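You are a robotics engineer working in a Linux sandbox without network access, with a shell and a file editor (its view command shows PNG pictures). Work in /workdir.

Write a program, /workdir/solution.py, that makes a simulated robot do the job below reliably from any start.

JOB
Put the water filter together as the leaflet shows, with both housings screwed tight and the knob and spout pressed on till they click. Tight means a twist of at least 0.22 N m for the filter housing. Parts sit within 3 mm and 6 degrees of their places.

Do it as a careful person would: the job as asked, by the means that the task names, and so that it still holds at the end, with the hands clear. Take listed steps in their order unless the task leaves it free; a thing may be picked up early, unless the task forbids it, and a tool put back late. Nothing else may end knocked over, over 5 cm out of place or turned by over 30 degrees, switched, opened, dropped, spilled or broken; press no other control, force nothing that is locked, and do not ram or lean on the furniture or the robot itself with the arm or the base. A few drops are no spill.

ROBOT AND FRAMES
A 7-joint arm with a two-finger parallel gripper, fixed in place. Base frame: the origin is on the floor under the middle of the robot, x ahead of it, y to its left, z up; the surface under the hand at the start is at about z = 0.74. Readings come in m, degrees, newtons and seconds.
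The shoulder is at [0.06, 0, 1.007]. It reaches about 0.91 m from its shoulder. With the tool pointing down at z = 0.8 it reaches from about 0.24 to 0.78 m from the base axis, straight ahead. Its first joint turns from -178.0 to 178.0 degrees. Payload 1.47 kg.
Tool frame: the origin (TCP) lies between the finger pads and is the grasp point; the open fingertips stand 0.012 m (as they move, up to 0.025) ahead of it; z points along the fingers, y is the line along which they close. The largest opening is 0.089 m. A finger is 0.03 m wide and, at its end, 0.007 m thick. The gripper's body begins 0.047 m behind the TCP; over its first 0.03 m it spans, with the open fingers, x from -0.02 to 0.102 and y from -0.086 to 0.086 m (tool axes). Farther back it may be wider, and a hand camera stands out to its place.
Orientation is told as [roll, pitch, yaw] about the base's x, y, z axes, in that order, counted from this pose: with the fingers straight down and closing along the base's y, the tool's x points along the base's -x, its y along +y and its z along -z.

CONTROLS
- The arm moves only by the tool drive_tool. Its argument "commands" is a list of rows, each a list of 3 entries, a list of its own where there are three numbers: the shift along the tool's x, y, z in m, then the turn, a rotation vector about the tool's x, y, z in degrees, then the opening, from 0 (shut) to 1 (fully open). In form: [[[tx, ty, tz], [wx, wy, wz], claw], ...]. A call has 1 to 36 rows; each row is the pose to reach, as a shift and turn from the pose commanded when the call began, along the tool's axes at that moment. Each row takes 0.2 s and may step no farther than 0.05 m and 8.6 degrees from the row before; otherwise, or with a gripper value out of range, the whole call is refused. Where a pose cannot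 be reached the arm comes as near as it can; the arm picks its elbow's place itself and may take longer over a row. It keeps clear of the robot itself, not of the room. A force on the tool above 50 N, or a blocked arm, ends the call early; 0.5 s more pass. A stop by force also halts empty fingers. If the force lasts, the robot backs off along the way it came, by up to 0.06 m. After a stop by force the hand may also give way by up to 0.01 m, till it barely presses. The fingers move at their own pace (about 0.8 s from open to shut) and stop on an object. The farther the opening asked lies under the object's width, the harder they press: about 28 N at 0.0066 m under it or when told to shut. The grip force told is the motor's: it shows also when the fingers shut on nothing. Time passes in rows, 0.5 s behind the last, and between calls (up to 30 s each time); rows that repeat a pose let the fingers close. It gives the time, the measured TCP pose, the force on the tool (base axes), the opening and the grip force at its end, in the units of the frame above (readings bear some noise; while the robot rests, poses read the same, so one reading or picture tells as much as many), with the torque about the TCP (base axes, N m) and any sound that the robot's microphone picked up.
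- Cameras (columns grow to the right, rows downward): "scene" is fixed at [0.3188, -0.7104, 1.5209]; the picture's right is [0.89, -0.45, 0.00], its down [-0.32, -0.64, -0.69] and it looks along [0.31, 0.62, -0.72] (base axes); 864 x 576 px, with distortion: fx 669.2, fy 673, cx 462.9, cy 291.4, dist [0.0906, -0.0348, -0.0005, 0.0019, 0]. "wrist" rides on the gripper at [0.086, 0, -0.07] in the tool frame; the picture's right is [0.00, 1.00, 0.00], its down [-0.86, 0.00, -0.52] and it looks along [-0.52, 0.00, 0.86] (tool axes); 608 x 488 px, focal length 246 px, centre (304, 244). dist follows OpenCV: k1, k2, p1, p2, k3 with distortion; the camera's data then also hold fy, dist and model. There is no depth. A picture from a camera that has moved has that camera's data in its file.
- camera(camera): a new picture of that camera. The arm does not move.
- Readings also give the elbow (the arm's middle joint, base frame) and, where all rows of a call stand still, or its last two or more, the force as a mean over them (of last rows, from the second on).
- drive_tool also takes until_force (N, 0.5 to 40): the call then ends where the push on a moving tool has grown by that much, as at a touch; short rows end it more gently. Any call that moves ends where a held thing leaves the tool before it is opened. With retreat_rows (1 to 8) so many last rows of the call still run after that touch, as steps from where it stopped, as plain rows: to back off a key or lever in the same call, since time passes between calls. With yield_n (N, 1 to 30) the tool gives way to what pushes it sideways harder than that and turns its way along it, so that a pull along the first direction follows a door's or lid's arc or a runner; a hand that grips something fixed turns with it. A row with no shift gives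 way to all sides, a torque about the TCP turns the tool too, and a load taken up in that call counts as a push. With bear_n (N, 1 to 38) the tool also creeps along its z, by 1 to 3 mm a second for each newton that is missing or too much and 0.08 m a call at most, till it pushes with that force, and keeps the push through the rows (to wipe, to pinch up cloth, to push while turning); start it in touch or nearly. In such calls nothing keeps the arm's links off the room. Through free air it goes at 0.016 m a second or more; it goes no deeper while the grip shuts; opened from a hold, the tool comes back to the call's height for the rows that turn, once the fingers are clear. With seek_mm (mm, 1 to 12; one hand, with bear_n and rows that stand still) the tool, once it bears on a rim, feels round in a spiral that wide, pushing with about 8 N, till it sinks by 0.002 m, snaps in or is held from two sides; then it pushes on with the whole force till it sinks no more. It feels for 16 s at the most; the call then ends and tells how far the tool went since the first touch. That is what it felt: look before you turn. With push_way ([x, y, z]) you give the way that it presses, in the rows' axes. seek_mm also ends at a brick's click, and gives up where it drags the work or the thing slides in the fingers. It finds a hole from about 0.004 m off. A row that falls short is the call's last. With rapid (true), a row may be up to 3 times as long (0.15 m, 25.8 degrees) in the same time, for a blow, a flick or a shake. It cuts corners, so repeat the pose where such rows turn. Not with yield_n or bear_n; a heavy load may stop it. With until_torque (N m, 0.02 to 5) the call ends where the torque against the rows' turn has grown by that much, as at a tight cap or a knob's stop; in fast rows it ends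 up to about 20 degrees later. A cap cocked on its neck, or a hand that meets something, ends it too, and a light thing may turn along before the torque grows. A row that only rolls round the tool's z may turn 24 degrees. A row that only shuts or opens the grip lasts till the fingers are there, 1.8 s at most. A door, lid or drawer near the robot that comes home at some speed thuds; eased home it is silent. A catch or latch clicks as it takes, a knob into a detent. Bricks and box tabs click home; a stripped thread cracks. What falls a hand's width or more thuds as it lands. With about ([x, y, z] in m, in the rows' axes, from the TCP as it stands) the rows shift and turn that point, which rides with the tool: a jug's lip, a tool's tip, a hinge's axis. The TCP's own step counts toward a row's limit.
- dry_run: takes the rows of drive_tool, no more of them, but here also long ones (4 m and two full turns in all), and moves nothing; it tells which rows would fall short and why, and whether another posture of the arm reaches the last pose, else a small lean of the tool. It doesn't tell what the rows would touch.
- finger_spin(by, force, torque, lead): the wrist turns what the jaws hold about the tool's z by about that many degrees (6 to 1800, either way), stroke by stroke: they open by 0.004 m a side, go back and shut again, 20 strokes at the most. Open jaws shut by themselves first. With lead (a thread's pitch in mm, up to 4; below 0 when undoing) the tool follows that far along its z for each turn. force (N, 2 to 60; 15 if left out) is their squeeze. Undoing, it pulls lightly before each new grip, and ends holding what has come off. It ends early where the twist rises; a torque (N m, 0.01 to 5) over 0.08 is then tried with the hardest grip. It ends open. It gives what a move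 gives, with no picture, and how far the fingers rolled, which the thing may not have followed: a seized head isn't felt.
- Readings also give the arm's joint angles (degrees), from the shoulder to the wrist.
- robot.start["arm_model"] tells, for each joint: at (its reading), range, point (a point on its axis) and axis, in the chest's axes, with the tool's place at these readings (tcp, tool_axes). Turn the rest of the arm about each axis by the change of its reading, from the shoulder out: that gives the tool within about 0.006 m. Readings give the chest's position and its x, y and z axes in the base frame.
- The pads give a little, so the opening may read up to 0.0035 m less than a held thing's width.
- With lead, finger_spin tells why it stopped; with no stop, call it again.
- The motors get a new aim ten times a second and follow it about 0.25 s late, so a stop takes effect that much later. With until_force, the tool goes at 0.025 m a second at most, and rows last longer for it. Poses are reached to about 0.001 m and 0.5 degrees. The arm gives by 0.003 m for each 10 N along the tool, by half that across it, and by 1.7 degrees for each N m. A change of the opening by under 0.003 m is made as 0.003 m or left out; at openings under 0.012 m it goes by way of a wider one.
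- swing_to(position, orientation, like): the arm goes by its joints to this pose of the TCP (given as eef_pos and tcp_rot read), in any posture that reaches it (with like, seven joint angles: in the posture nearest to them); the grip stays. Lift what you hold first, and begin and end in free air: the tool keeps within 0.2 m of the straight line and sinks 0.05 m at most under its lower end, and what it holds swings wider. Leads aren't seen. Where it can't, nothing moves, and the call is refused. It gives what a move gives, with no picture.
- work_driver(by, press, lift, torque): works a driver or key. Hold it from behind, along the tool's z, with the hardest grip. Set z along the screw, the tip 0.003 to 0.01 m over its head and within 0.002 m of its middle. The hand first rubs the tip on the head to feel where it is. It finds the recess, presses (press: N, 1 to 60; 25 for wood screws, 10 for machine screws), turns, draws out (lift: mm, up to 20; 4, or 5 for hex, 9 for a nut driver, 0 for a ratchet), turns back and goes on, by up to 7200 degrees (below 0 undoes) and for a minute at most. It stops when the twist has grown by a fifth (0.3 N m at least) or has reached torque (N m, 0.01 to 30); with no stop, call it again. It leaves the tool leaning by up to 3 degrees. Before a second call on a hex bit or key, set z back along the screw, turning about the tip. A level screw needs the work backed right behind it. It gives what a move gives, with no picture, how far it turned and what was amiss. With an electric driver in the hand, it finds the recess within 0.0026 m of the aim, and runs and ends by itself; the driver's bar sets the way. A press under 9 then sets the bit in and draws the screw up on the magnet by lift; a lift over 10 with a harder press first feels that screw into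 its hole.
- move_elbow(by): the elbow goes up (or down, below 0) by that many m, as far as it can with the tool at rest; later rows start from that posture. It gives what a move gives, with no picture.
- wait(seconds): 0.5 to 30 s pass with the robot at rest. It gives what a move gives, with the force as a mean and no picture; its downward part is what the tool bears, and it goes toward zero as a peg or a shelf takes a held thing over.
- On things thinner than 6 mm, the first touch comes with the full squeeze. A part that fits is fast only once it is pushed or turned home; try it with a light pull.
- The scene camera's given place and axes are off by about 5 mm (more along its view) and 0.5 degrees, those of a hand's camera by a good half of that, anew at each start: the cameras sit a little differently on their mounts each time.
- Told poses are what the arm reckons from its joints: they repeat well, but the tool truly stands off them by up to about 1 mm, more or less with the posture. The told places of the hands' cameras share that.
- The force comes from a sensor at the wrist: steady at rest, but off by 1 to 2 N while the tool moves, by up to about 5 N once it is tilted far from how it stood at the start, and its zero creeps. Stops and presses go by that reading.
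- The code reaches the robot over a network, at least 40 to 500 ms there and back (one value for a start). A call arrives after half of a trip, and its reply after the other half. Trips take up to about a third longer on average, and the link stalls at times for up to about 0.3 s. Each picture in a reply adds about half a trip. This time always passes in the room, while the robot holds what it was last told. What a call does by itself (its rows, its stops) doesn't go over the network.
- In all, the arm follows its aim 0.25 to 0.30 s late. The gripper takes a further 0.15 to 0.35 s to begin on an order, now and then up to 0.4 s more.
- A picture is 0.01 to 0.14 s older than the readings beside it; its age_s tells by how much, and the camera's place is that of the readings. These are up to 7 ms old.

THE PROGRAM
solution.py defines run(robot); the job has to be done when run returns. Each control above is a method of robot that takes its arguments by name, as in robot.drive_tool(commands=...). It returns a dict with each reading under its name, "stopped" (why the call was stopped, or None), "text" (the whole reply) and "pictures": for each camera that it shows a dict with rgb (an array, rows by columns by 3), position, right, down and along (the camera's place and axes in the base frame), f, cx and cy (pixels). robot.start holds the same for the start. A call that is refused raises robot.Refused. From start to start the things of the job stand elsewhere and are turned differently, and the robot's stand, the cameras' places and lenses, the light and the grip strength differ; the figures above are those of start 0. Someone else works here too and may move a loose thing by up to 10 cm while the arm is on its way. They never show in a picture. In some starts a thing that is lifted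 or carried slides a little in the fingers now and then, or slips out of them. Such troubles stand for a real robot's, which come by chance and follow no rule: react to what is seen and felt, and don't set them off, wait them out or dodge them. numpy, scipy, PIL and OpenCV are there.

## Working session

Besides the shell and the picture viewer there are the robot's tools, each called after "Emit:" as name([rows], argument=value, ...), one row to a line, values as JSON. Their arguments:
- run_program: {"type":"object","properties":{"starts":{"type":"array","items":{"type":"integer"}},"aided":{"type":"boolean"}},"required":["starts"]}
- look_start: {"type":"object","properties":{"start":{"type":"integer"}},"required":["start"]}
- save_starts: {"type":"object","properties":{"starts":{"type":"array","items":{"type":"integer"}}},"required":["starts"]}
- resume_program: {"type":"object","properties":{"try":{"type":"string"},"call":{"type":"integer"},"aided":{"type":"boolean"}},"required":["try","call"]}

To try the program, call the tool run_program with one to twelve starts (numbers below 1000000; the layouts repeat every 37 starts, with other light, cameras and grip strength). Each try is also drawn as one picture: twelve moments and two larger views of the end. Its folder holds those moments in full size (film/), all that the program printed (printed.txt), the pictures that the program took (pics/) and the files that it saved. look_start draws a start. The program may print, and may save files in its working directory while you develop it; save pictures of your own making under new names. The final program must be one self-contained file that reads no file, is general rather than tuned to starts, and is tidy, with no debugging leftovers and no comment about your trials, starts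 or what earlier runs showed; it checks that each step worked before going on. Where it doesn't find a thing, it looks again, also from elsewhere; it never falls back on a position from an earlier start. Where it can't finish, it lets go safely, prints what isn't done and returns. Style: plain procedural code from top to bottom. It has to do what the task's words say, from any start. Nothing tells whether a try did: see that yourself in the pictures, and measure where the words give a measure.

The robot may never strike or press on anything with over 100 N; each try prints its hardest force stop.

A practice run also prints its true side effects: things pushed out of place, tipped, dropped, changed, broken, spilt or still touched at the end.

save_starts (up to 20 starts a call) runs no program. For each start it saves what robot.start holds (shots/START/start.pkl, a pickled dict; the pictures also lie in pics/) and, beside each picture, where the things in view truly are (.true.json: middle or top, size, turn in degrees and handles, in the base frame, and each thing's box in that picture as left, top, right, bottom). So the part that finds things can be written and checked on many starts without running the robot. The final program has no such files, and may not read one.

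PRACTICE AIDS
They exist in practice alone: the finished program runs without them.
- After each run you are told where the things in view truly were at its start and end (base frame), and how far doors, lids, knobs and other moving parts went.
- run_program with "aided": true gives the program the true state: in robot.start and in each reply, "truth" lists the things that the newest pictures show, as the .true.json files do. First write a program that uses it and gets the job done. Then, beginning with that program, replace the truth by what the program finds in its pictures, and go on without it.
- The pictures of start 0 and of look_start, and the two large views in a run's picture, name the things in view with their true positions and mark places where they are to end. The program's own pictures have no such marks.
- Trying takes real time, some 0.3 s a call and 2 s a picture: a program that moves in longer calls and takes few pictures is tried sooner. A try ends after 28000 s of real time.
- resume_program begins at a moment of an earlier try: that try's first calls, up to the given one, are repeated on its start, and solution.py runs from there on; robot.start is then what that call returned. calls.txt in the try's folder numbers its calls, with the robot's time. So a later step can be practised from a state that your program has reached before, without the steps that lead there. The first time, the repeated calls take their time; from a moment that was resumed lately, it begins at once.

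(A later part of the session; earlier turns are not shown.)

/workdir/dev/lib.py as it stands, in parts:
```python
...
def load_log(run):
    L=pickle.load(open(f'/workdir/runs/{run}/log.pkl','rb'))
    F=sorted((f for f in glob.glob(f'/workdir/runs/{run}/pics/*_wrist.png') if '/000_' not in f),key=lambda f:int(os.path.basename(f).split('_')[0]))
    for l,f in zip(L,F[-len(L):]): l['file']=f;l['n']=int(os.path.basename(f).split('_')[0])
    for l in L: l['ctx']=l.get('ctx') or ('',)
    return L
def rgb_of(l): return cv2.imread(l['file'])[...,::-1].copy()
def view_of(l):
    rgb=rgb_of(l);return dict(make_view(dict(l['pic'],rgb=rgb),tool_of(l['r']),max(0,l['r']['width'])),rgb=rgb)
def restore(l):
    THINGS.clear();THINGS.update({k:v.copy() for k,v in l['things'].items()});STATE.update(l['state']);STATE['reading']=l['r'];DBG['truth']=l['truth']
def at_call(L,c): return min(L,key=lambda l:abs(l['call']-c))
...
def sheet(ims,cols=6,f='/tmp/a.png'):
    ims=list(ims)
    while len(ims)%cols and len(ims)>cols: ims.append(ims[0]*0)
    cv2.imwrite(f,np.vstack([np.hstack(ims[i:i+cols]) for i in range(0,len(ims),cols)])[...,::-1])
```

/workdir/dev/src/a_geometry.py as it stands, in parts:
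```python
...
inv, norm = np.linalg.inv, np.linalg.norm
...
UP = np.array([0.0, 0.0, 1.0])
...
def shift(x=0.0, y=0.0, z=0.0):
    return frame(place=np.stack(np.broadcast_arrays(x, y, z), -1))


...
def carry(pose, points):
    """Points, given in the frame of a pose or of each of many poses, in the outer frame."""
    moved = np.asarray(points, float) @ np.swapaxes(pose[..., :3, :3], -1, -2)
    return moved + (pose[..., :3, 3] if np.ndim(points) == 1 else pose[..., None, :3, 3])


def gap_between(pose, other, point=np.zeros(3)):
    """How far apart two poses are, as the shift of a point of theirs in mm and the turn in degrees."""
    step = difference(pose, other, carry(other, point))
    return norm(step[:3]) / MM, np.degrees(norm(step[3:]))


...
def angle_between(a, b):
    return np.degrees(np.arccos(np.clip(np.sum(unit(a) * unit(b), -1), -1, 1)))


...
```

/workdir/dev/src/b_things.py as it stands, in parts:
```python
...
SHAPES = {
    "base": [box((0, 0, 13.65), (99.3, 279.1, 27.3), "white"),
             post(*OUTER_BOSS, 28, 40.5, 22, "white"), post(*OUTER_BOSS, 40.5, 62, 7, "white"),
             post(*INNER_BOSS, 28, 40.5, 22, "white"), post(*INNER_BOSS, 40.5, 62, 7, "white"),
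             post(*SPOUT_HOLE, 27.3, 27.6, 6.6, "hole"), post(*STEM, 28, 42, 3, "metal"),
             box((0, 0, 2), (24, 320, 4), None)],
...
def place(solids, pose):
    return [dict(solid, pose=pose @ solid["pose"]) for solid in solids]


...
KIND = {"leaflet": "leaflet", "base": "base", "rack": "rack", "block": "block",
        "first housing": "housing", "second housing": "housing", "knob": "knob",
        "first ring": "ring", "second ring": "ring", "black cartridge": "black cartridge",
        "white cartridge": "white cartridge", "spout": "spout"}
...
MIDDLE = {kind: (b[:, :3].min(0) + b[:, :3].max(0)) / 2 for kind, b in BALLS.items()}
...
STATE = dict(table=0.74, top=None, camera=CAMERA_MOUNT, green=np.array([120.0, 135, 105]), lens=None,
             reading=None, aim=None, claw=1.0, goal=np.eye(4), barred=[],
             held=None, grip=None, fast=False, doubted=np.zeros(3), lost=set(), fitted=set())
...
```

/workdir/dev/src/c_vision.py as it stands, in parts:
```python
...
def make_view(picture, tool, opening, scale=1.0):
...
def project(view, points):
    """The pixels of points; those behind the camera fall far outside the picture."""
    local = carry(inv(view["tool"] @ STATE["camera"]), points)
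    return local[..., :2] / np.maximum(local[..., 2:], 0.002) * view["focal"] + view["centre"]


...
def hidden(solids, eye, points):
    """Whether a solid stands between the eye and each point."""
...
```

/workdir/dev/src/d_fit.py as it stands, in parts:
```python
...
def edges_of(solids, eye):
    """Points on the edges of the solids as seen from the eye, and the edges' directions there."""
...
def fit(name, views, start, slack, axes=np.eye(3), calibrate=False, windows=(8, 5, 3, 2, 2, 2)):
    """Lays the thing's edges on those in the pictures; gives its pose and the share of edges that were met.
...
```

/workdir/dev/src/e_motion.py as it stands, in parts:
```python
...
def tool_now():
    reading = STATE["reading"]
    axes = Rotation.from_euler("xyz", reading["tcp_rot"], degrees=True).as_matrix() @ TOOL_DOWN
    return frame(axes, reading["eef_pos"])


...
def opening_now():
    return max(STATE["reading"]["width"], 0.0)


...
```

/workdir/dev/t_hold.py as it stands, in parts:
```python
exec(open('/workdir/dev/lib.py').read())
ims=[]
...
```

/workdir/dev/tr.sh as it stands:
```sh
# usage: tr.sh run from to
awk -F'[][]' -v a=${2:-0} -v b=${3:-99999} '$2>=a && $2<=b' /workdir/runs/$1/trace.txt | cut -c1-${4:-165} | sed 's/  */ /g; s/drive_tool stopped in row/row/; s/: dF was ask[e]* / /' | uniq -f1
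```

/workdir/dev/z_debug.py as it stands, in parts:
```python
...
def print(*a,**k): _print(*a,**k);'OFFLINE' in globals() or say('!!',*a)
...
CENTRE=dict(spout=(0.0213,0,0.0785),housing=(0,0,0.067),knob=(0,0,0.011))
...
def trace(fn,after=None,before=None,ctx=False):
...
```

Emit:
run_program(starts=[4,7,8,9,10,11,12,13], aided=true)

```text
start 4: the program ran to its end; ended at 915 s after 495 calls; force stops 0; side effects: none; picture: runs/024_start4/film.png
truly, at the start (base frame, m): sealing ring middle [0.541, -0.103, 0.754], turned -86.0 degrees; white filter cartridge middle [0.521, 0.537, 0.787], turned 0.0 degrees; sealing ring middle [0.539, -0.189, 0.754], turned -92.0 degrees; black filter cartridge middle [0.671, 0.38, 0.787], turned -77.0 degrees; filter housing middle [0.462, 0.329, 0.768], turned 162.0 degrees; filter housing middle [0.766, 0.121, 0.768], turned 172.0 degrees; spout middle [0.524, 0.135, 0.752], turned -129.0 degrees; tap knob middle [0.678, -0.231, 0.751], turned 18.0 degrees
truly, at the end (base frame, m): sealing ring middle [0.59, 0.243, 0.77], turned -91.0 degrees; white filter cartridge middle [0.59, 0.242, 0.83], turned -5.0 degrees; sealing ring middle [0.589, 0.154, 0.77], turned -94.0 degrees; black filter cartridge middle [0.59, 0.154, 0.83], turned -76.0 degrees; filter housing middle [0.59, 0.242, 0.839], turned 150.0 degrees; filter housing middle [0.59, 0.154, 0.839], turned -134.0 degrees; spout middle [0.587, 0.085, 0.831], turned -92.0 degrees; tap knob middle [0.572, 0.04, 0.779], turned 18.0 degrees
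trying again: no free way for the arm
the filter is put together
cpu 69 pics 81

start 7: the program ran to its end; ended at 1107 s after 561 calls; force stops 0; side effects: none; picture: runs/024_start7/film.png
truly, at the start (base frame, m): sealing ring middle [0.587, -0.148, 0.754], turned -91.0 degrees; white filter cartridge middle [0.54, 0.068, 0.787], turned -16.0 degrees; sealing ring middle [0.59, -0.235, 0.754], turned -90.0 degrees; black filter cartridge middle [0.515, 0.292, 0.787], turned -51.0 degrees; filter housing middle [0.822, 0.25, 0.768], turned 86.0 degrees; filter housing middle [0.563, 0.452, 0.768], turned -27.0 degrees; spout middle [0.569, -0.078, 0.75], turned -132.0 degrees; tap knob middle [0.813, -0.206, 0.751], turned -111.0 degrees
truly, at the end (base frame, m): sealing ring middle [0.64, 0.192, 0.77], turned -95.0 degrees; white filter cartridge middle [0.64, 0.193, 0.83], turned -11.0 degrees; sealing ring middle [0.639, 0.104, 0.77], turned -87.0 degrees; black filter cartridge middle [0.64, 0.105, 0.83], turned -51.0 degrees; filter housing middle [0.64, 0.192, 0.839], turned 146.0 degrees; filter housing middle [0.64, 0.104, 0.839], turned -103.0 degrees; spout middle [0.637, 0.034, 0.831], turned -90.0 degrees; tap knob middle [0.622, -0.01, 0.779], turned -105.0 degrees
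trying again: the hand met something on its way to the spout
the filter is put together
cpu 75 pics 84

start 8: the program ran to its end; ended at 740 s after 449 calls; force stops 0; side effects: none; picture: runs/024_start8/film.png
truly, at the start (base frame, m): sealing ring middle [0.541, -0.15, 0.754], turned -89.0 degrees; white filter cartridge middle [0.555, 0.324, 0.787], turned 87.0 degrees; sealing ring middle [0.541, -0.229, 0.754], turned -89.0 degrees; black filter cartridge middle [0.521, 0.225, 0.787], turned -164.0 degrees; filter housing middle [0.678, 0.481, 0.768], turned 60.0 degrees; filter housing middle [0.683, 0.226, 0.768], turned -87.0 degrees; spout middle [0.701, 0.054, 0.751], turned 66.0 degrees; tap knob middle [0.612, -0.114, 0.751], turned 172.0 degrees
truly, at the end (base frame, m): sealing ring middle [0.591, 0.192, 0.774], turned 28.0 degrees; white filter cartridge middle [0.555, 0.324, 0.787], turned 87.0 degrees; sealing ring middle [0.59, 0.192, 0.77], turned -119.0 degrees; black filter cartridge middle [0.521, 0.225, 0.787], turned -164.0 degrees; filter housing middle [0.678, 0.481, 0.768], turned 60.0 degrees; filter housing middle [0.368, 0.394, 0.807], turned -13.0 degrees; spout middle [0.701, 0.054, 0.751], turned 66.0 degrees; tap knob middle [0.612, -0.114, 0.751], turned 172.0 degrees
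trying again: the held thing left the tool; the commanded pose is now the measured one
not done: outer ring, inner ring, white cartridge, black cartridge, outer housing, inner housing, knob, spout
cpu 50 pics 62

start 9: the program ran to its end; ended at 1013 s after 531 calls; force stops 0; side effects: none; picture: runs/024_start9/film.png
truly, at the start (base frame, m): sealing ring middle [0.539, -0.098, 0.754], turned -90.0 degrees; white filter cartridge middle [0.747, 0.107, 0.787], turned -143.0 degrees; sealing ring middle [0.54, -0.185, 0.754], turned -90.0 degrees; black filter cartridge middle [0.553, 0.344, 0.787], turned -129.0 degrees; filter housing middle [0.588, 0.56, 0.768], turned 54.0 degrees; filter housing middle [0.697, 0.386, 0.768], turned 71.0 degrees; spout middle [0.393, 0.089, 0.751], turned 64.0 degrees; tap knob middle [0.713, -0.251, 0.751], turned -173.0 degrees
truly, at the end (base frame, m): sealing ring middle [0.59, 0.154, 0.77], turned -127.0 degrees; white filter cartridge middle [0.591, 0.242, 0.83], turned -138.0 degrees; sealing ring middle [0.59, 0.242, 0.77], turned -90.0 degrees; black filter cartridge middle [0.59, 0.154, 0.83], turned -131.0 degrees; filter housing middle [0.59, 0.154, 0.839], turned -70.0 degrees; filter housing middle [0.59, 0.242, 0.839], turned 124.0 degrees; spout middle [0.587, 0.084, 0.831], turned -91.0 degrees; tap knob middle [0.572, 0.04, 0.779], turned -167.0 degrees
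trying again: the first ring has left the fingers
the filter is put together
cpu 68 pics 87

start 10: the program ran to its end; ended at 1180 s after 596 calls; force stops 0; side effects: none; picture: runs/024_start10/film.png
truly, at the start (base frame, m): sealing ring middle [0.64, -0.195, 0.754], turned -90.0 degrees; white filter cartridge middle [0.737, 0.34, 0.787], turned -71.0 degrees; sealing ring middle [0.64, -0.285, 0.754], turned -90.0 degrees; black filter cartridge middle [0.657, 0.273, 0.787], turned -96.0 degrees; filter housing middle [0.478, 0.112, 0.768], turned 148.0 degrees; filter housing middle [0.847, 0.14, 0.768], turned 138.0 degrees; spout middle [0.756, -0.061, 0.751], turned 62.0 degrees; tap knob middle [0.625, 0.065, 0.751], turned 36.0 degrees
truly, at the end (base frame, m): sealing ring middle [0.69, 0.142, 0.77], turned -82.0 degrees; white filter cartridge middle [0.69, 0.142, 0.83], turned -75.0 degrees; sealing ring middle [0.69, 0.055, 0.77], turned -88.0 degrees; black filter cartridge middle [0.69, 0.054, 0.83], turned -91.0 degrees; filter housing middle [0.69, 0.054, 0.839], turned -89.0 degrees; filter housing middle [0.69, 0.142, 0.839], turned 118.0 degrees; spout middle [0.687, -0.016, 0.831], turned -90.0 degrees; tap knob middle [0.672, -0.06, 0.779], turned 36.0 degrees
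trying again: the held thing left the tool; the commanded pose is now the measured one
the filter is put together
cpu 80 pics 93

start 11: the program ran to its end; ended at 966 s after 533 calls; force stops 0; side effects: none; picture: runs/024_start11/film.png
truly, at the start (base frame, m): sealing ring middle [0.54, -0.295, 0.754], turned -90.0 degrees; white filter cartridge middle [0.543, 0.145, 0.787], turned 6.0 degrees; sealing ring middle [0.54, -0.385, 0.754], turned -90.0 degrees; black filter cartridge middle [0.524, 0.207, 0.787], turned -166.0 degrees; filter housing middle [0.522, 0.312, 0.768], turned 104.0 degrees; filter housing middle [0.676, 0.177, 0.768], turned 167.0 degrees; spout middle [0.469, -0.031, 0.751], turned 74.0 degrees; tap knob middle [0.568, -0.458, 0.751], turned -93.0 degrees
truly, at the end (base frame, m): sealing ring middle [0.59, 0.042, 0.77], turned -90.0 degrees; white filter cartridge middle [0.59, 0.042, 0.83], turned 6.0 degrees; sealing ring middle [0.59, -0.045, 0.77], turned -95.0 degrees; black filter cartridge middle [0.59, -0.046, 0.83], turned -171.0 degrees; filter housing middle [0.59, -0.046, 0.839], turned -106.0 degrees; filter housing middle [0.59, 0.042, 0.839], turned 153.0 degrees; spout middle [0.587, -0.116, 0.831], turned -90.0 degrees; tap knob middle [0.572, -0.16, 0.779], turned -92.0 degrees
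the filter is put together
cpu 75 pics 84

start 12: the program ran to its end; ended at 843 s after 468 calls; force stops 0; side effects: none; picture: runs/024_start12/film.png
truly, at the start (base frame, m): sealing ring middle [0.54, -0.195, 0.754], turned -90.0 degrees; white filter cartridge middle [0.65, 0.357, 0.787], turned 82.0 degrees; sealing ring middle [0.542, -0.27, 0.754], turned -88.0 degrees; black filter cartridge middle [0.461, 0.155, 0.787], turned 35.0 degrees; filter housing middle [0.69, 0.035, 0.768], turned -29.0 degrees; filter housing middle [0.758, 0.426, 0.768], turned 133.0 degrees; spout middle [0.403, 0.021, 0.751], turned 87.0 degrees; tap knob middle [0.445, -0.286, 0.751], turned -38.0 degrees
truly, at the end (base frame, m): sealing ring middle [0.59, 0.143, 0.77], turned -83.0 degrees; white filter cartridge middle [0.59, 0.142, 0.83], turned 77.0 degrees; sealing ring middle [0.59, 0.054, 0.77], turned -93.0 degrees; black filter cartridge middle [0.591, 0.054, 0.83], turned 30.0 degrees; filter housing middle [0.59, 0.142, 0.839], turned 158.0 degrees; filter housing middle [0.872, 0.609, 0.768], turned -147.0 degrees; spout middle [0.403, 0.021, 0.751], turned 87.0 degrees; tap knob middle [0.445, -0.286, 0.751], turned -38.0 degrees
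trying again: the held thing left the tool; the commanded pose is now the measured one
trying again: no grip on the first housing can be found
trying again: no grip on the first housing can be found
trying again: no grip on the first housing can be found
trying again: no grip on the first housing can be found
trying again: no grip on the first housing can be found
trying again: no grip on the first housing can be found
trying again: no grip on the first housing can be found
trying again: no grip on the first housing can be found
trying again: no grip on the first housing can be found
trying again: no grip on the first housing can be found
trying again: no grip on the first housing can be found
trying again: no grip on the first housing can be found
trying again: no grip on the first housing can be found
trying again: no grip on the first housing can be found
trying again: no grip on the first housing can be found
not done: inner housing, knob, spout
cpu 81 pics 93

start 13: the program ran to its end; ended at 1309 s after 682 calls; force stops 0; side effects: none; picture: runs/024_start13/film.png
truly, at the start (base frame, m): sealing ring middle [0.538, -0.206, 0.754], turned -89.0 degrees; white filter cartridge middle [0.478, -0.045, 0.787], turned 101.0 degrees; sealing ring middle [0.543, -0.278, 0.754], turned -92.0 degrees; black filter cartridge middle [0.562, 0.27, 0.787], turned -33.0 degrees; filter housing middle [0.819, 0.325, 0.768], turned -71.0 degrees; filter housing middle [0.7, 0.121, 0.768], turned -105.0 degrees; spout middle [0.73, -0.041, 0.751], turned 72.0 degrees; tap knob middle [0.426, -0.295, 0.751], turned 18.0 degrees
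truly, at the end (base frame, m): sealing ring middle [0.59, 0.143, 0.77], turned -82.0 degrees; white filter cartridge middle [0.59, 0.142, 0.83], turned 96.0 degrees; sealing ring middle [0.59, 0.054, 0.77], turned -99.0 degrees; black filter cartridge middle [0.59, 0.054, 0.83], turned -25.0 degrees; filter housing middle [0.59, 0.054, 0.839], turned -103.0 degrees; filter housing middle [0.59, 0.142, 0.839], turned 177.0 degrees; spout middle [0.587, -0.016, 0.831], turned -90.0 degrees; tap knob middle [0.572, -0.06, 0.779], turned 13.0 degrees
trying again: the part does not go in
the filter is put together
cpu 77 pics 86
```

```bash
cd /workdir; bash dev/tr.sh 024_start8 0 260 | cut -c1-170 | head -50; echo; grep -B7 -A6 "left the tool" runs/024_start12/trace.txt | cut -c1-170 | head -30
```

```text
[45] survey 25s missing [] base [0.5899 0.1002 0.7402] 0.0
[54] inspect 1s first ring at [ 0.5411 -0.1496 0.7542] tilt 0.0 err [0.1 0.4 0.2] true tilt 0 yaw -89.0
[54] plan first ring seat=True 0s cost 0.58 w 0.011/0.022 lean 0 tcp [ 0. 22.4 27.8465] tilt 0 yz -0.00 xz -0.00 spare 0.217
[61] row 11 z=0.7774 F=[-0.6, 0.0, 1.2] w=0.022
[64] picked met 0.81 w 0.0101 dz -1.6
[66] hold met 0.81/0.81 w 0.0101 d [-0.8 0.5 0.2 0.2 -0.5 -0. ] err [0.2 0.1 0. ] true tilt 0 yaw -91.0
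[66] place seat=True 0s tilt 1 yz 0.00 xz 0.01 spare 0.141
[67] swing_to the held thing left the tool; the commanded pose is now the measured o {'heard': 'thud'} z=0.9684 F=[-2.4, 5.3, 1.0] w=0.0
[67] !! trying again: the held thing left the tool; the commanded pose is now the measured one
[77] inspect 1s second ring at [ 0.5409 -0.2291 0.7542] tilt 0.0 err [-0.1 -0.1 0.2] true tilt 0 yaw -89.0
[77] plan second ring seat=True 0s cost 0.57 w 0.011/0.022 lean 0 tcp [ 0. 22.4 27.8465] tilt 0 yz -0.00 xz -0.00 spare 0.192
[85] row 8 z=0.7773 F=[0.0, -0.3, 0.8] w=0.0216
[88] picked met 0.83 w 0.0101 dz -1.8
[90] hold met 0.77/0.77 w 0.0101 d [-0.9 0.5 0.4 0.1 -0.4 -0. ] err [-0.6 -0. -0.1] true tilt 0 yaw -91.0
[90] place seat=True 0s tilt 0 yz 0.00 xz 0.01 spare 0.133
[94] hold met 0.77/0.77 w 0.0101 d [ 0. 0. 0.4 -0.3 -0.7 -0. ] err [-1.1 0.4 -0.8] true tilt 1 yaw -116.0
[97] row 22 z=0.8191 F=[-0.4, 0.4, 0.4] w=0.0101
[97] lowered [-0.1 -0.4 -3.5] F [-0.4, 0.4, 0.4]
[116] track: moved 20.0 second housing at [0.7041 0.2236 0.7681] tilt 90.0 err [0.1 0.2 0.1] true tilt 90 yaw 3.0
[116] inspect 3s second ring at [0.7252 0.1156 0.7472] tilt 10.1 err [ 0.2 -0.4 0.2] true tilt 170 yaw 16.0
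[116] plan second ring seat=True 0s None
[116] plan second ring seat=False 0s None
[116] plan second ring seat=True 0s cost 0.15 w 0.011/0.022 lean 0 tcp [ 0. 22.4 27.8465] tilt 10 yz 0.18 xz 0.00 spare 0.070
[116] plan second ring seat=True 0s cost 0.45 w 0.011/0.022 lean 0 tcp [ 0. 22.4 27.8465] tilt 10 yz 0.03 xz 0.17 spare 0.082
[125] inspect 1s spout at [0.6991 0.0577 0.7512] tilt 93.6 err [ 0.3 -0.1 -0.1] true tilt 94 yaw 66.0
[136] inspect 2s second housing at [0.7043 0.2229 0.7681] tilt 90.0 err [ 0.4 -0.4 0.1] true tilt 90 yaw 3.0
[136] plan second housing seat=False 0s cost 1.61 w 0.056/0.072 lean 60 tcp [12.6197 0. 39.786 ] tilt 31 yz 0.17 xz -0.49 spare 0.042
[146] picked met 0.61 w 0.0554 dz -0.7
[148] hold met 0.52/0.55 w 0.0554 d [ 0. -0.1 -0. -0.1 0.1 -0.1] err [ 0.2 -0.8 1.3] true tilt 90 yaw 3.0
[148] place seat=False 1s tilt 60 yz 0.00 xz 0.87 spare 0.248
[154] hold met 0.44/0.59 w 0.0544 d [1.6 0. 2.3 0. 1.7 0. ] TAKEN [ 1.9 0.1 3. 0.2 -0.4 0.3] err [ 0.4 -0.7 -0.6] true tilt 1 yaw -13.0
[158] row 20 z=0.7787 F=[0.4, -2.9, 0.8] w=0.0544
[158] lowered [-0.1 -0. -0.7] F [0.4, -2.9, 0.8]
[169] inspect 1s second ring at [0.7251 0.1156 0.7471] tilt 10.1 err [ 0.1 -0.4 0.1] true tilt 170 yaw 16.0
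[169] plan second ring seat=True 0s cost 0.47 w 0.011/0.022 lean 0 tcp [ 0. 22.4 27.8465] tilt 10 yz 0.03 xz 0.17 spare 0.079
[180] picked met 0.86 w 0.0104 dz -2.5
[182] hold met 0.82/0.82 w 0.0104 d [-0.1 0.2 0.3 -0.4 -1. -0. ] err [-0.3 -0. -0.2] true tilt 170 yaw 16.0
[182] place seat=True 0s tilt 1 yz -0.01 xz 0.02 spare 0.156
[186] hold met 0.82/0.82 w 0.0104 d [ 0. 0.1 0.1 0.1 -0.3 0. ] err [-0.3 -0.5 0. ] true tilt 178 yaw 40.0
[189] row 21 z=0.8191 F=[-0.3, 0.1, 0.2] w=0.0104
[189] lowered [ 0.3 0.8 -2.3] F [-0.3, 0.1, 0.2]
[199] inspect 1s second ring at [0.5901 0.1926 0.7683] tilt 6.6 err [ 0.1 0.6 -1.7] true tilt 0 yaw -119.0
[199] is_at False [ 0.4 -1.9 6.6] 
[206] row 10 z=0.8036 F=[-1.3, -0.5, 1.1] w=0.0428
[209] row 13 z=0.7989 F=[-0.4, -0.1, 0.7] w=0.0482
[219] inspect 1s second ring at [0.5899 0.1922 0.774 ] tilt 1.9 
[219] is_at False [0.1 3.7 1.9] 
[226] row 11 z=0.8016 F=[1.5, 0.9, -1.9] w=0.0436
[229] row 14 z=0.7994 F=[2.6, -15.9, 27.7] w=0.0504
[240] inspect 1s second ring at [0.5904 0.1922 0.7736] tilt 1.1 err [ 0.4 0.2 -0.4] true tilt 180 yaw 28.0

[274]   is_at True [ 0.3 -1.4  0.6] 
[274] ===== housing True t=554
[283] inspect 2s first housing at [0.7555 0.4288 0.7675] tilt 90.0 err [-0.2  0.1 -0.5] true tilt 90 yaw 133.0
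[283] plan first housing seat=True 0s cost 2.86 w 0.056/0.072 lean 90 tcp [14.572  0.    57.   ] tilt 30 yz -0.50 xz -0.00 spare 0.024
[292] picked met 0.51 w 0.0559 dz 0.1
[294] hold met 0.57/0.57 w 0.0559 d [ 0.1 -0.  -0.6  0.  -0.1 -0.2]  err [-0.5  0.  -0.6] true tilt 90 yaw 42.0
[294] place seat=True 1s tilt 90 yz 0.00 xz 1.00 spare 0.256
[296]     swing_to the held thing left the tool; the commanded pose is now the measured o {'heard': 'thud'} z=0.8991 F=[1.2, -0.7, -0.6] w=0.0115
[296] !! trying again: the held thing left the tool; the commanded pose is now the measured one
[299] find_missing first housing ['first housing']
[335] inspect 6s first housing at [0.8701 0.6119 0.7675] tilt 90.0 err [-0.1 -0.2 -0.5] true tilt 90 yaw -147.0
[335] plan first housing seat=True 0s None
[335] plan first housing seat=False 0s None
[335] plan first housing seat=False 0s None
[335] !! trying again: no grip on the first housing can be found
```

```bash
cd /workdir && for s in 4 7 9 10 13; do echo "-- $s"; grep -m1 -B4 -A3 "!! trying" runs/024_start$s/trace.txt | cut -c1-185 | sed 's/  */ /g'; done; echo -- 1;  grep -m1 -B4 -A3 "!! trying" runs/019_start1/trace.txt | cut -c1-185 | sed 's/  */ /g'
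```

```text
-- 4
[206] is_at True [ 0.8 -0.5 0.2] 
[206] ===== black cartridge True t=302
[217] inspect 2s first housing at [0.4617 0.3334 0.7674] tilt 90.0 err [ 0.2 0.8 -0.6] true tilt 90 yaw 162.0
[217] plan first housing seat=True 2s cost 1.07 w 0.056/0.072 lean 40 tcp [ 9.3667 0. 80.4128] tilt 50 yz 0.00 xz 0.77 spare 0.258
[218] !! trying again: no free way for the arm
[226] inspect 1s first housing at [0.4615 0.3332 0.7675] tilt 90.0 err [-0. 0.6 -0.5] true tilt 90 yaw 162.0
[226] plan first housing seat=True 2s cost 1.07 w 0.056/0.072 lean 60 tcp [12.6197 0. 76.536 ] tilt 30 yz 0.00 xz -0.50 spare 0.252
[235] picked met 0.61 w 0.0561 dz 0.3
-- 7
[448] ===== knob True t=916
[460] inspect 3s spout at [ 0.5668 -0.0812 0.7497] tilt 91.3 err [0.3 0.4 0. ] true tilt 91 yaw -132.0
[460] plan spout seat=True 1s cost 2.52 w 0.028/0.044 lean 60 tcp [ 0. 19.8549 45.0709] tilt 32 yz 0.15 xz -0.51 spare 0.281
[469] drive_tool stopped in row 13: dF was ask z=0.7755 F=[-0.2, 0.9, 0.8] w=0.044
[470] !! trying again: the hand met something on its way to the spout
[482] inspect 3s spout at [ 0.5666 -0.0814 0.7499] tilt 91.2 err [0.1 0.3 0.3] true tilt 91 yaw -132.0
[482] plan spout seat=True 1s cost 2.28 w 0.009/0.025 lean 70 tcp [ -5.1153 19.0907 106.416 ] tilt 22 yz -0.09 xz -0.36 spare 0.279
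[492] picked met 0.54 w 0.0087 dz 0.4
-- 9
[55] inspect 1s first ring at [ 0.5392 -0.0977 0.7537] tilt 0.0 err [ 0.2 0.3 -0.3] true tilt 0 yaw -90.0
[55] plan first ring seat=True 0s cost 0.62 w 0.011/0.022 lean 0 tcp [ 0. 22.4 27.8465] tilt 0 yz -0.00 xz -0.00 spare 0.234
[63] drive_tool stopped in row 9: dF was aske z=0.7773 F=[0.1, -0.5, 1.1] w=0.022
[66] picked met 0.86 w 0.0049 dz -1.4
[68] !! trying again: the first ring has left the fingers
[77] inspect 1s second ring at [ 0.5399 -0.1852 0.7537] tilt 0.0 err [-0.1 -0.2 -0.3] true tilt 0 yaw -90.0
[77] plan second ring seat=True 0s cost 0.59 w 0.011/0.022 lean 0 tcp [ 0. 22.4 27.8465] tilt 0 yz -0.00 xz -0.00 spare 0.207
[85] drive_tool stopped in row 8: dF was aske z=0.7773 F=[0.0, -0.5, 1.4] w=0.022
-- 10
[487] picked met 0.58 w 0.0088 dz 0.3
[489] hold met 0.34/0.51 w 0.0088 d [-0.7 0. 0.5 0. -0.5 -0. ] TAKEN [ 0.2 0.2 15.5 0.1 11.3 0. ] err [ 0.6 -1.9 -15.6] true tilt 92 yaw -88.0
[489] place seat=True 0s tilt 59 yz 0.00 xz 0.85 spare 0.085
[490] swing_to the held thing left the tool; the commanded pose is now the measured o z=0.8539 F=[-4.3, -3.6, -16.9] w=0.0
[490] !! trying again: the held thing left the tool; the commanded pose is now the measured one
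[493] find_missing spout ['spout']
[511] inspect 3s spout at [0.4857 0.2623 0.75 ] tilt 94.3 err [-0.3 -0.4 -1.2] true tilt 94 yaw -133.0
[511] plan spout seat=True 1s cost 1.95 w 0.028/0.044 lean 30 tcp [ 0. 16.6594 48.1882] tilt 64 yz -0.04 xz 0.90 spare 0.319
-- 13
[522] drive_tool stopped in row 7: dF was aske z=0.846 F=[1.0, 0.5, 0.6] w=0.0088
[526] drive_tool stopped in row 7: dF was aske z=0.8449 F=[1.0, 0.6, 1.2] w=0.0088
[530] drive_tool stopped in row 7: dF was aske z=0.8431 F=[0.1, 0.1, 1.0] w=0.0088
[534] drive_tool stopped in row 6: dF was aske z=0.8432 F=[0.3, 0.0, 1.0] w=0.0088
[537] !! trying again: the part does not go in
[540] hold met 0.44/0.44 w 0.0088 d [-0. 0.1 1.1 0. -0.2 0.1] err [ 4.6 18. -1.8] true tilt 16 yaw -106.0
[540] place seat=False 0s tilt 18 yz 0.00 xz -0.32 spare 0.291
[547] hold met 0.51/0.55 w 0.0088 d [-0.2 0.1 2.2 0. 1.5 0. ] TAKEN [-0.2 0.1 2.2 0. 1.5 0. ] err [ 2. 1.7 -20.2] true tilt 110 yaw -146.0
-- 1
[281] ===== housing True t=623
[292] inspect 1s second housing at [0.7356 0.3155 0.7676] tilt 90.0 err [ 0.7 -0.1 -0.4] true tilt 90 yaw -104.0
[292] plan second housing seat=True 0s cost 1.82 w 0.056/0.072 lean 80 tcp [15.9134 0. 26.1671] tilt 22 yz 0.34 xz -0.16 spare 0.040
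[300] drive_tool stopped in row 8: the held thing left the tool; the commanded pose is z=0.8219 F=[0.2, 0.2, 0.2] w=0.0443
[300] !! trying again: stopped in row 8: the held thing left the tool; the commanded pose is now the measured one
[303] find_missing second housing ['second housing']
[324] inspect 4s second housing at [0.861 0.268 0.7676] tilt 90.0 err [ 1.2 -0.6 -0.4] true tilt 90 yaw 164.0
[324] plan second housing seat=True 0s None
```

```bash
cd /workdir && awk '/===== knob/{f=1} f' runs/024_start13/trace.txt | grep -v drive_tool | cut -c1-185 | sed 's/  */ /g' | head -24; echo; grep -h -A3 "^\[[0-9]*\] plan spout.*cost" runs/0{17,18,19,24}*/trace.txt | grep -v "place\|^--" | cut -c1-150 | sed 's/  */ /g' | grep -A2 "w 0.009" | head -40
```

```text
[391] ===== knob True t=860
[402] inspect 3s spout at [ 0.7278 -0.0368 0.7516] tilt 93.6 err [0.4 0.6 0.3] true tilt 94 yaw 72.0
[402] plan spout seat=True 1s cost 2.45 w 0.009/0.025 lean 90 tcp [ 0. 17.7568 72.2 ] tilt 4 yz -0.00 xz -0.06 spare 0.030
[412] picked met 0.58 w 0.0088 dz 0.1
[414] hold met 0.52/0.63 w 0.0088 d [ 1.1 0.1 0. 0. -2. 0.1] TAKEN [-1.5 0.1 21.4 0. 14.8 0.1] err [ 0.9 1.3 -18.7] true tilt 95 yaw 50.0
[414] place seat=True 0s tilt 75 yz 0.00 xz 0.97 spare 0.157
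[418] hold met 0.42/0.43 w 0.0088 d [-0.3 0.2 0.9 0. 0.1 0.1] err [ 4.5 18.2 -1.6] true tilt 16 yaw -106.0
[537] !! trying again: the part does not go in
[540] hold met 0.44/0.44 w 0.0088 d [-0. 0.1 1.1 0. -0.2 0.1] err [ 4.6 18. -1.8] true tilt 16 yaw -106.0
[540] place seat=False 0s tilt 18 yz 0.00 xz -0.32 spare 0.291
[547] hold met 0.51/0.55 w 0.0088 d [-0.2 0.1 2.2 0. 1.5 0. ] TAKEN [-0.2 0.1 2.2 0. 1.5 0. ] err [ 2. 1.7 -20.2] true tilt 110 yaw -146.0
[551] lowered [ 0.4 0.7 -4.4] F [0.2, -0.3, 0.2]
[562] inspect 2s spout at [0.4335 0.3289 0.75 ] tilt 93.5 err [-1.6 -0.1 -1.1] true tilt 95 yaw -139.0
[562] plan spout seat=True 1s cost 2.17 w 0.028/0.044 lean 30 tcp [ 0. 16.6594 48.1882] tilt 64 yz -0.04 xz 0.89 spare 0.321
[573] picked met 0.38 w 0.0279 dz 0.4
[575] hold met 0.62/0.62 w 0.0279 d [-1.9 0.1 1.6 -0. 2.5 0. ] err [-1. -0.7 -1.6] true tilt 95 yaw -142.0
[575] place seat=True 0s tilt 30 yz -0.00 xz -0.50 spare 0.190
[580] hold met 0.49/0.49 w 0.0279 d [ 0.7 0.1 -1. -0. 1.3 0. ] err [0.3 1.6 1.1] true tilt 2 yaw -104.0
[620] lowered [ 0.9 2.7 -0.5] F [0.0, -0.3, 1.3]
[631] inspect 3s spout at [ 0.5827 -0.0083 0.8325] tilt 0.8 err [ 0.1 -0.4 0.7] true tilt 0 yaw -109.0
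[631] is_at True [0.3 1.2 0.8] -17.5
[648] inspect 2s spout at [ 0.5814 -0.0157 0.8325] tilt 0.2 err [-0.2 0.5 0.6] true tilt 0 yaw -90.0
[648] is_at True [0.6 1. 0.1] -1.1
[668] press True [(36, [-6.0, -0.0, 36.0]), (40, [-4.0, -1.0, 38.0]), (10, [-1.0, -1.0, 15.0]), (2, [1.0, 0.0, 4.0])]

[70] plan spout seat=False 2s cost 1.11 w 0.009/0.025 lean 90 tcp [ 4.5958 17.1518 72.2 ] tilt 4 yz 0.06 xz 0.05 spare 0.254
[79] picked met 0.59 w 0.0087 dz -0.1
[81] hold met 0.46/0.53 w 0.0087 d [ 0.5 0.1 -2.3 -0. -0.5 0.1] err [ 0.6 -0.6 -2.3] true tilt 93 yaw -177.0
--
[148] plan spout seat=False 2s cost 0.92 w 0.009/0.025 lean 90 tcp [ 0. 17.7568 72.2 ] tilt 4 yz -0.00 xz 0.06 spare 0.084
[158] picked met 0.56 w 0.009 dz -0.1
[160] hold met 0.69/0.69 w 0.009 d [-0.5 0.2 -0.9 0. 0.4 0.3] err [-0.1 1.6 -0.3] true tilt 94 yaw 104.0
[445] plan spout seat=False 1s cost 1.38 w 0.009/0.025 lean 100 tcp [ 0. 17.487 69.1166] tilt 6 yz 0.00 xz 0.11 spare 0.027
[453] picked met 0.62 w 0.0088 dz -0.9
[455] hold met 0.64/0.64 w 0.0088 d [ 0.5 0.1 -0.1 -0. -1.3 0.1] err [-0.2 0. -0.2] true tilt 95 yaw 61.0
[476] plan spout seat=True 1s cost 2.24 w 0.009/0.025 lean 70 tcp [-5.1153 19.0907 82.016 ] tilt 22 yz -0.11 xz -0.35 spare 0.285
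[487] picked met 0.58 w 0.0088 dz 0.3
[489] hold met 0.34/0.51 w 0.0088 d [-0.7 0. 0.5 0. -0.5 -0. ] TAKEN [ 0.2 0.2 15.5 0.1 11.3 0. ] err [ 0.6 -1.9 -15.6] true tilt 92 yaw -88
--
[402] plan spout seat=True 1s cost 2.45 w 0.009/0.025 lean 90 tcp [ 0. 17.7568 72.2 ] tilt 4 yz -0.00 xz -0.06 spare 0.030
[412] picked met 0.58 w 0.0088 dz 0.1
[414] hold met 0.52/0.63 w 0.0088 d [ 1.1 0.1 0. 0. -2. 0.1] TAKEN [-1.5 0.1 21.4 0. 14.8 0.1] err [ 0.9 1.3 -18.7] true tilt 95 yaw 50.
--
[428] plan spout seat=True 2s cost 2.39 w 0.009/0.025 lean 50 tcp [ 0. 19.3876 76.7195] tilt 44 yz -0.00 xz 0.69 spare 0.332
[436] picked met 0.64 w 0.0087 dz 0.5
[438] hold met 0.58/0.58 w 0.0087 d [-0.1 0.1 1.4 -0. 0.1 0. ] err [ 0.2 -0.9 -0.7] true tilt 93 yaw -115.0
--
[482] plan spout seat=True 1s cost 2.28 w 0.009/0.025 lean 70 tcp [ -5.1153 19.0907 106.416 ] tilt 22 yz -0.09 xz -0.36 spare 0.279
[492] picked met 0.54 w 0.0087 dz 0.4
[494] hold met 0.54/0.55 w 0.0087 d [-1.2 0.1 0.5 0.1 0.5 0.1] err [-0.5 -0.1 0.1] true tilt 91 yaw -132.0grep: runs/017*/trace.txt: No such file or directory
```

```bash
cd /workdir && cat dev/t_hold.py; cat > /tmp/t13.py <<'EOF'
exec(open('/workdir/dev/lib.py').read())
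ims=[]
for run,c in (('024_start10',489),('024_start13',414),('024_start13',418),('018_start1',251)):
    L=load_log(run);i=L.index(at_call(L,c));l=L[i];restore(l);v=view_of(l);n,h=STATE['held'];T=tool_now()
    h2=L[i+1]['state']['held'][1] if L[i+1]['state']['held'] else None
    a=v['rgb'].copy()
    for H,col in ((h,(255,0,255)),(h2,(0,255,255))):
        if H is None: continue
        cam=T@STATE['camera'];so=place(SHAPES[KIND[n]],T@H);P,_=edges_of(so,cam[:3,3]);P=P[~hidden(so+v['hand'],cam[:3,3],P)]
        for u in project(v,P): cv2.circle(a,tuple(np.rint(u*16).clip(-1e6,1e6).astype(int).tolist()),14,col,-1,cv2.LINE_AA,4)
    ims.append(a)
sheet(ims,2)
EOF
python3 /tmp/t13.py
```

```text
exec(open('/workdir/dev/lib.py').read())
ims=[]
for run in sys.argv[1:]:
  L=load_log(run)
  for l in [l for l in L if l['ctx'][0]=='check_hold'][1::2]:
    restore(l);v=view_of(l);n,h=STATE['held']
    if n in('second ring','first housing'): continue
    ims.append(overlay(v,n,v['tool']@h,300))
sheet(ims,6)Traceback (most recent call last):
  File "/tmp/t13.py", line 4, in <module>
    L=load_log(run);i=L.index(at_call(L,c));l=L[i];restore(l);v=view_of(l);n,h=STATE['held'];T=tool_now()
                      ~~~~~~~^^^^^^^^^^^^^^
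ValueError: The truth value of an array with more than one element is ambiguous. Use a.any() or a.all()
```

View /tmp/a.png

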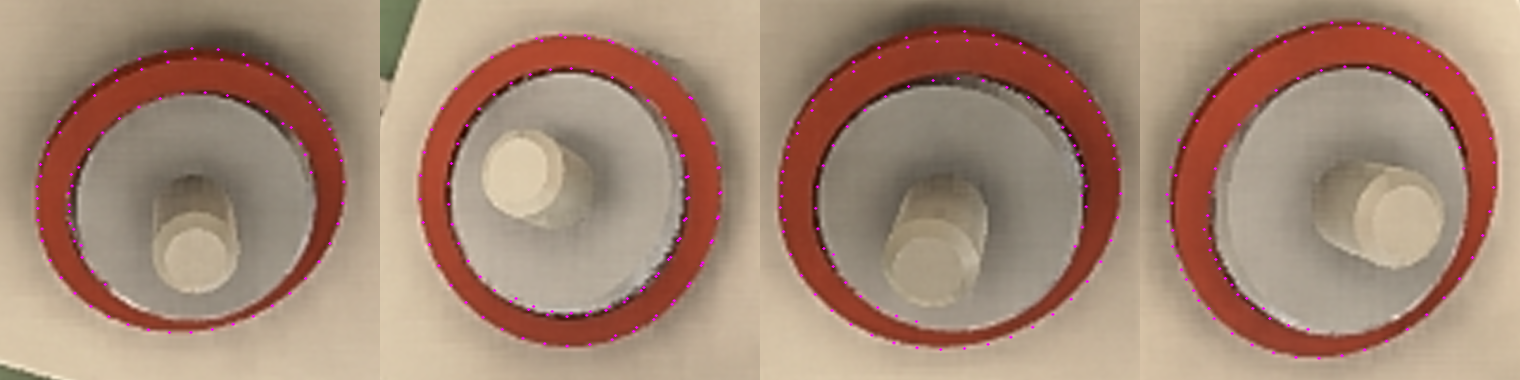

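```bash
cd /workdir && sed -i "s/i=L.index(at_call(L,c))/i=[x['call'] for x in L].index(c)/" /tmp/t13.py && python3 /tmp/t13.py
```

```text
(no output)
```

View /tmp/a.png

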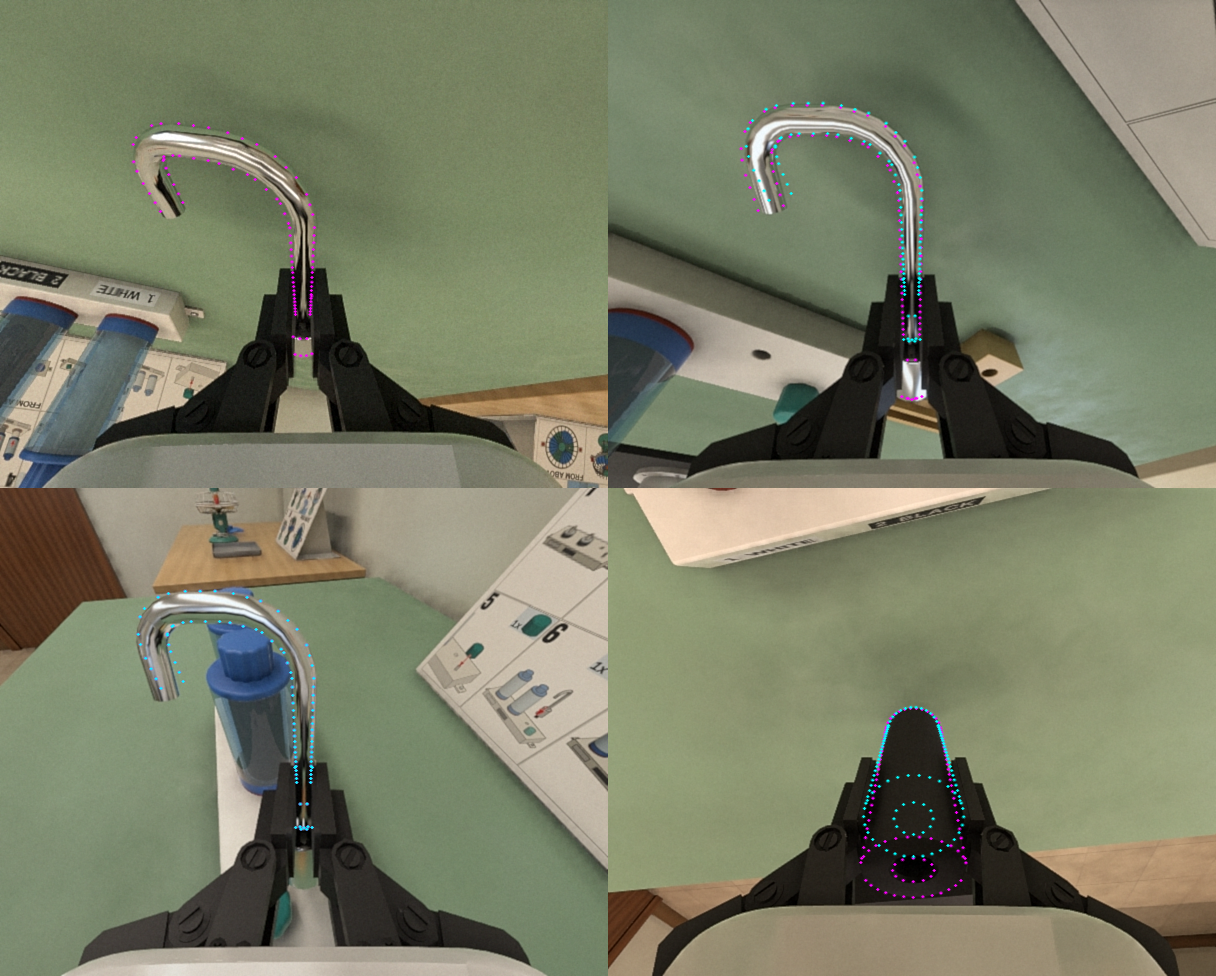

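```bash
cd /workdir && cat > /tmp/t14.py <<'EOF'
exec(open('/workdir/dev/lib.py').read())
n_all=n_truth=0;shown=False
for run in sorted(os.listdir('runs')):
    if run<'018' or run[:3] in('020','021','022','023') or not os.path.exists(f'runs/{run}/trace.txt'): continue
    L=load_log(run);nom=None
    for l in L:
        if l['ctx'][0]!='check_hold' or not l['state']['held']: nom=None;continue
        restore(l);n,h=STATE['held'];nom=h if nom is None else nom;P=tool_now()@nom;n_all+=1
        k=KIND[n].split()[0];m=carry(P,CENTRE.get(k,MIDDLE[KIND[n]]))
        c=[t for t in l['truth'] or [] if k in t['name'] and norm(t['centre']-m)<0.06]
        if not c: continue
        t=c[0];n_truth+=1;d=tool_now()[:3,:3].T@(t['centre']-m)*1e3;tilt=angle_between(P[:3,2],UP);dt=min(abs(t['tilt']-tilt),abs(180-t['tilt']-tilt))
        if not shown: print(t);shown=True
        if norm(d)>3.5 or dt>3: print(run,l['call'],n,'w',l['r']['width'],'d(tool)',np.round(d,1),'tilt',round(tilt),t['tilt'],'gravity in tool',np.round(-tool_now()[2,:3],2))
print(n_all,n_truth)
EOF
python3 /tmp/t14.py
```

```text
{'name': 'sealing ring', 'centre': [0.59, -0.345, 0.794], 'size': [0.056, 0.056, 0.004], 'yaw': -90.0, 'tilt': 0, 'foot_top_z': [0.792, 0.796]}
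024_start10 158 white cartridge w 0.0367 d(tool) [-4.1 -0.3  2.6] tilt 0 0 gravity in tool [-0.34 -0.    0.94]
024_start10 161 white cartridge w 0.0367 d(tool) [-3.9 -0.1  2.8] tilt 0 0 gravity in tool [-0.34 -0.    0.94]
024_start8 154 second housing w 0.0544 d(tool) [2.8 0.2 3.6] tilt 0 1 gravity in tool [-0.87 -0.    0.5 ]
024_start9 68 first ring w 0.0049 d(tool) [-15.   -0.9  10.6] tilt 0 29 gravity in tool [0.01 0.   1.  ]
304 296
```

```bash
cd /workdir && cat > dev/t_slide.py <<'EOF'
exec(open('/workdir/dev/lib.py').read())
import collections
def cases(step=1):
    out=[]
    for run in sorted(os.listdir('runs')):
        if run<'018' or run[:3] in('020','021','022','023') or not os.path.exists(f'runs/{run}/trace.txt'): continue
        L=load_log(run);nom=None
        for l in L:
            if l['ctx'][0]!='check_hold' or not l['state']['held']: nom=None;continue
            n,h=l['state']['held'];nom=h if nom is None else nom
            if (run,l['call']) in(('024_start10',158),('024_start10',161),('024_start8',154),('024_start9',68)): continue
            out.append((run,l,n,nom))
    return out[::step]
def evaluate(est,kinds,scale=0.5,step=1,verbose=False):
    R=collections.defaultdict(list);rng=np.random.default_rng(1)
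    for run,l,n,nom in cases(step):
        k=KIND[n].split()[-1] if 'cart' not in n else n
        if k.split()[-1] not in kinds: continue
        restore(l);v=make_view(dict(l['pic'],rgb=rgb_of(l)),tool_now(),opening_now(),scale)
        for slid in (0,1):
            a=rng.uniform(0,6.28);r=rng.uniform(0.003,0.008)*slid
            h=est(n,v,shift(r*np.cos(a),0,r*np.sin(a))@nom)
            e=(inv(nom)@h)[:3,3]*1e3;R[k,slid].append((np.hypot(*e[:2]),abs(e[2]),angle_between(h[:3,2],nom[:3,2])))
            if verbose and (np.hypot(*e[:2])>3 or abs(e[2])>5): print(run,l['call'],n,slid,np.round(e,1))
    for k in sorted(R):
        a=np.array(R[k]);print(f"{k[0]:16s} slid={k[1]} n={len(a)} aside",np.round(np.percentile(a[:,0],[50,90,100]),1),'along',np.round(np.percentile(a[:,1],[50,90,100]),1),'tilt',np.round(a[:,2].max(),1))
EOF
cat > /tmp/t15.py <<'EOF'
exec(open('/workdir/dev/t_slide.py').read())
def estA(n,v,h):
    tool=v['tool'];res=[]
    for x,z in [(0,0)]+[(0.006*np.cos(a),0.006*np.sin(a)) for a in np.arange(6)*np.pi/3]:
        pose,met=fit(n,[v],tool@shift(x,0,z)@h,(4,0.2,4,0.1,0.1,0.1),tool[:3,:3],windows=(4,3,2,2))
        res.append((met-0.008*gap_between(pose,tool@h)[0],pose))
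    return inv(tool)@max(res,key=lambda r:r[0])[1]
evaluate(estA,sys.argv[1].split(','),float(sys.argv[2]))
EOF
(time python3 /tmp/t15.py cartridge,knob,spout,housing 0.5) 2>&1 | grep -v "^$\|user\|sys" > /tmp/o1 & python3 /tmp/t15.py cartridge,knob,spout,housing 1 > /tmp/o2; wait; cat /tmp/o1 /tmp/o2
```

```text
black cartridge  slid=0 n=30 aside [0.5 0.9 1.1] along [0.4 0.6 0.7] tilt 0.0
black cartridge  slid=1 n=30 aside [0.5 0.9 1.1] along [0.4 0.6 0.7] tilt 0.0
housing          slid=0 n=64 aside [0.5 2.5 3.3] along [0.4 2.3 4.3] tilt 0.1
housing          slid=1 n=64 aside [0.5 2.8 4.6] along [0.5 4.1 6.3] tilt 0.1
knob             slid=0 n=36 aside [0.4 1.1 1.4] along [0.6 1.2 1.6] tilt 0.0
knob             slid=1 n=36 aside [0.6 1.3 1.7] along [0.6 1.8 2.3] tilt 0.0
spout            slid=0 n=41 aside [0.7 2.6 7.7] along [0.6 1.3 5.1] tilt 0.1
spout            slid=1 n=41 aside [ 0.9  2.2 13. ] along [0.7 2.  5.5] tilt 0.1
white cartridge  slid=0 n=29 aside [0.3 0.9 1.6] along [0.3 0.6 1.1] tilt 0.1
white cartridge  slid=1 n=29 aside [0.3 1.  1.4] along [0.3 0.5 1.3] tilt 0.1
real	0m51.436s
black cartridge  slid=0 n=30 aside [0.6 0.9 1. ] along [0.3 0.5 0.7] tilt 0.1
black cartridge  slid=1 n=30 aside [0.6 0.9 1. ] along [0.3 0.6 0.7] tilt 0.1
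housing          slid=0 n=64 aside [0.5 2.6 3.4] along [0.4 3.5 4.1] tilt 0.2
housing          slid=1 n=64 aside [0.6 2.8 6.8] along [0.7 4.  6.1] tilt 0.2
knob             slid=0 n=36 aside [0.6 1.2 1.4] along [0.9 1.6 2.1] tilt 0.0
knob             slid=1 n=36 aside [0.7 1.2 1.5] along [0.9 2.  2.9] tilt 0.0
spout            slid=0 n=41 aside [1.2 3.1 5.6] along [0.6 2.8 3.7] tilt 0.1
spout            slid=1 n=41 aside [ 1.3  5.6 12.1] along [1.  3.2 4.5] tilt 0.1
white cartridge  slid=0 n=29 aside [0.4 0.9 1.3] along [0.2 0.5 1. ] tilt 0.1
white cartridge  slid=1 n=29 aside [0.3 0.9 1. ] along [0.2 1.4 2.5] tilt 0.1
```

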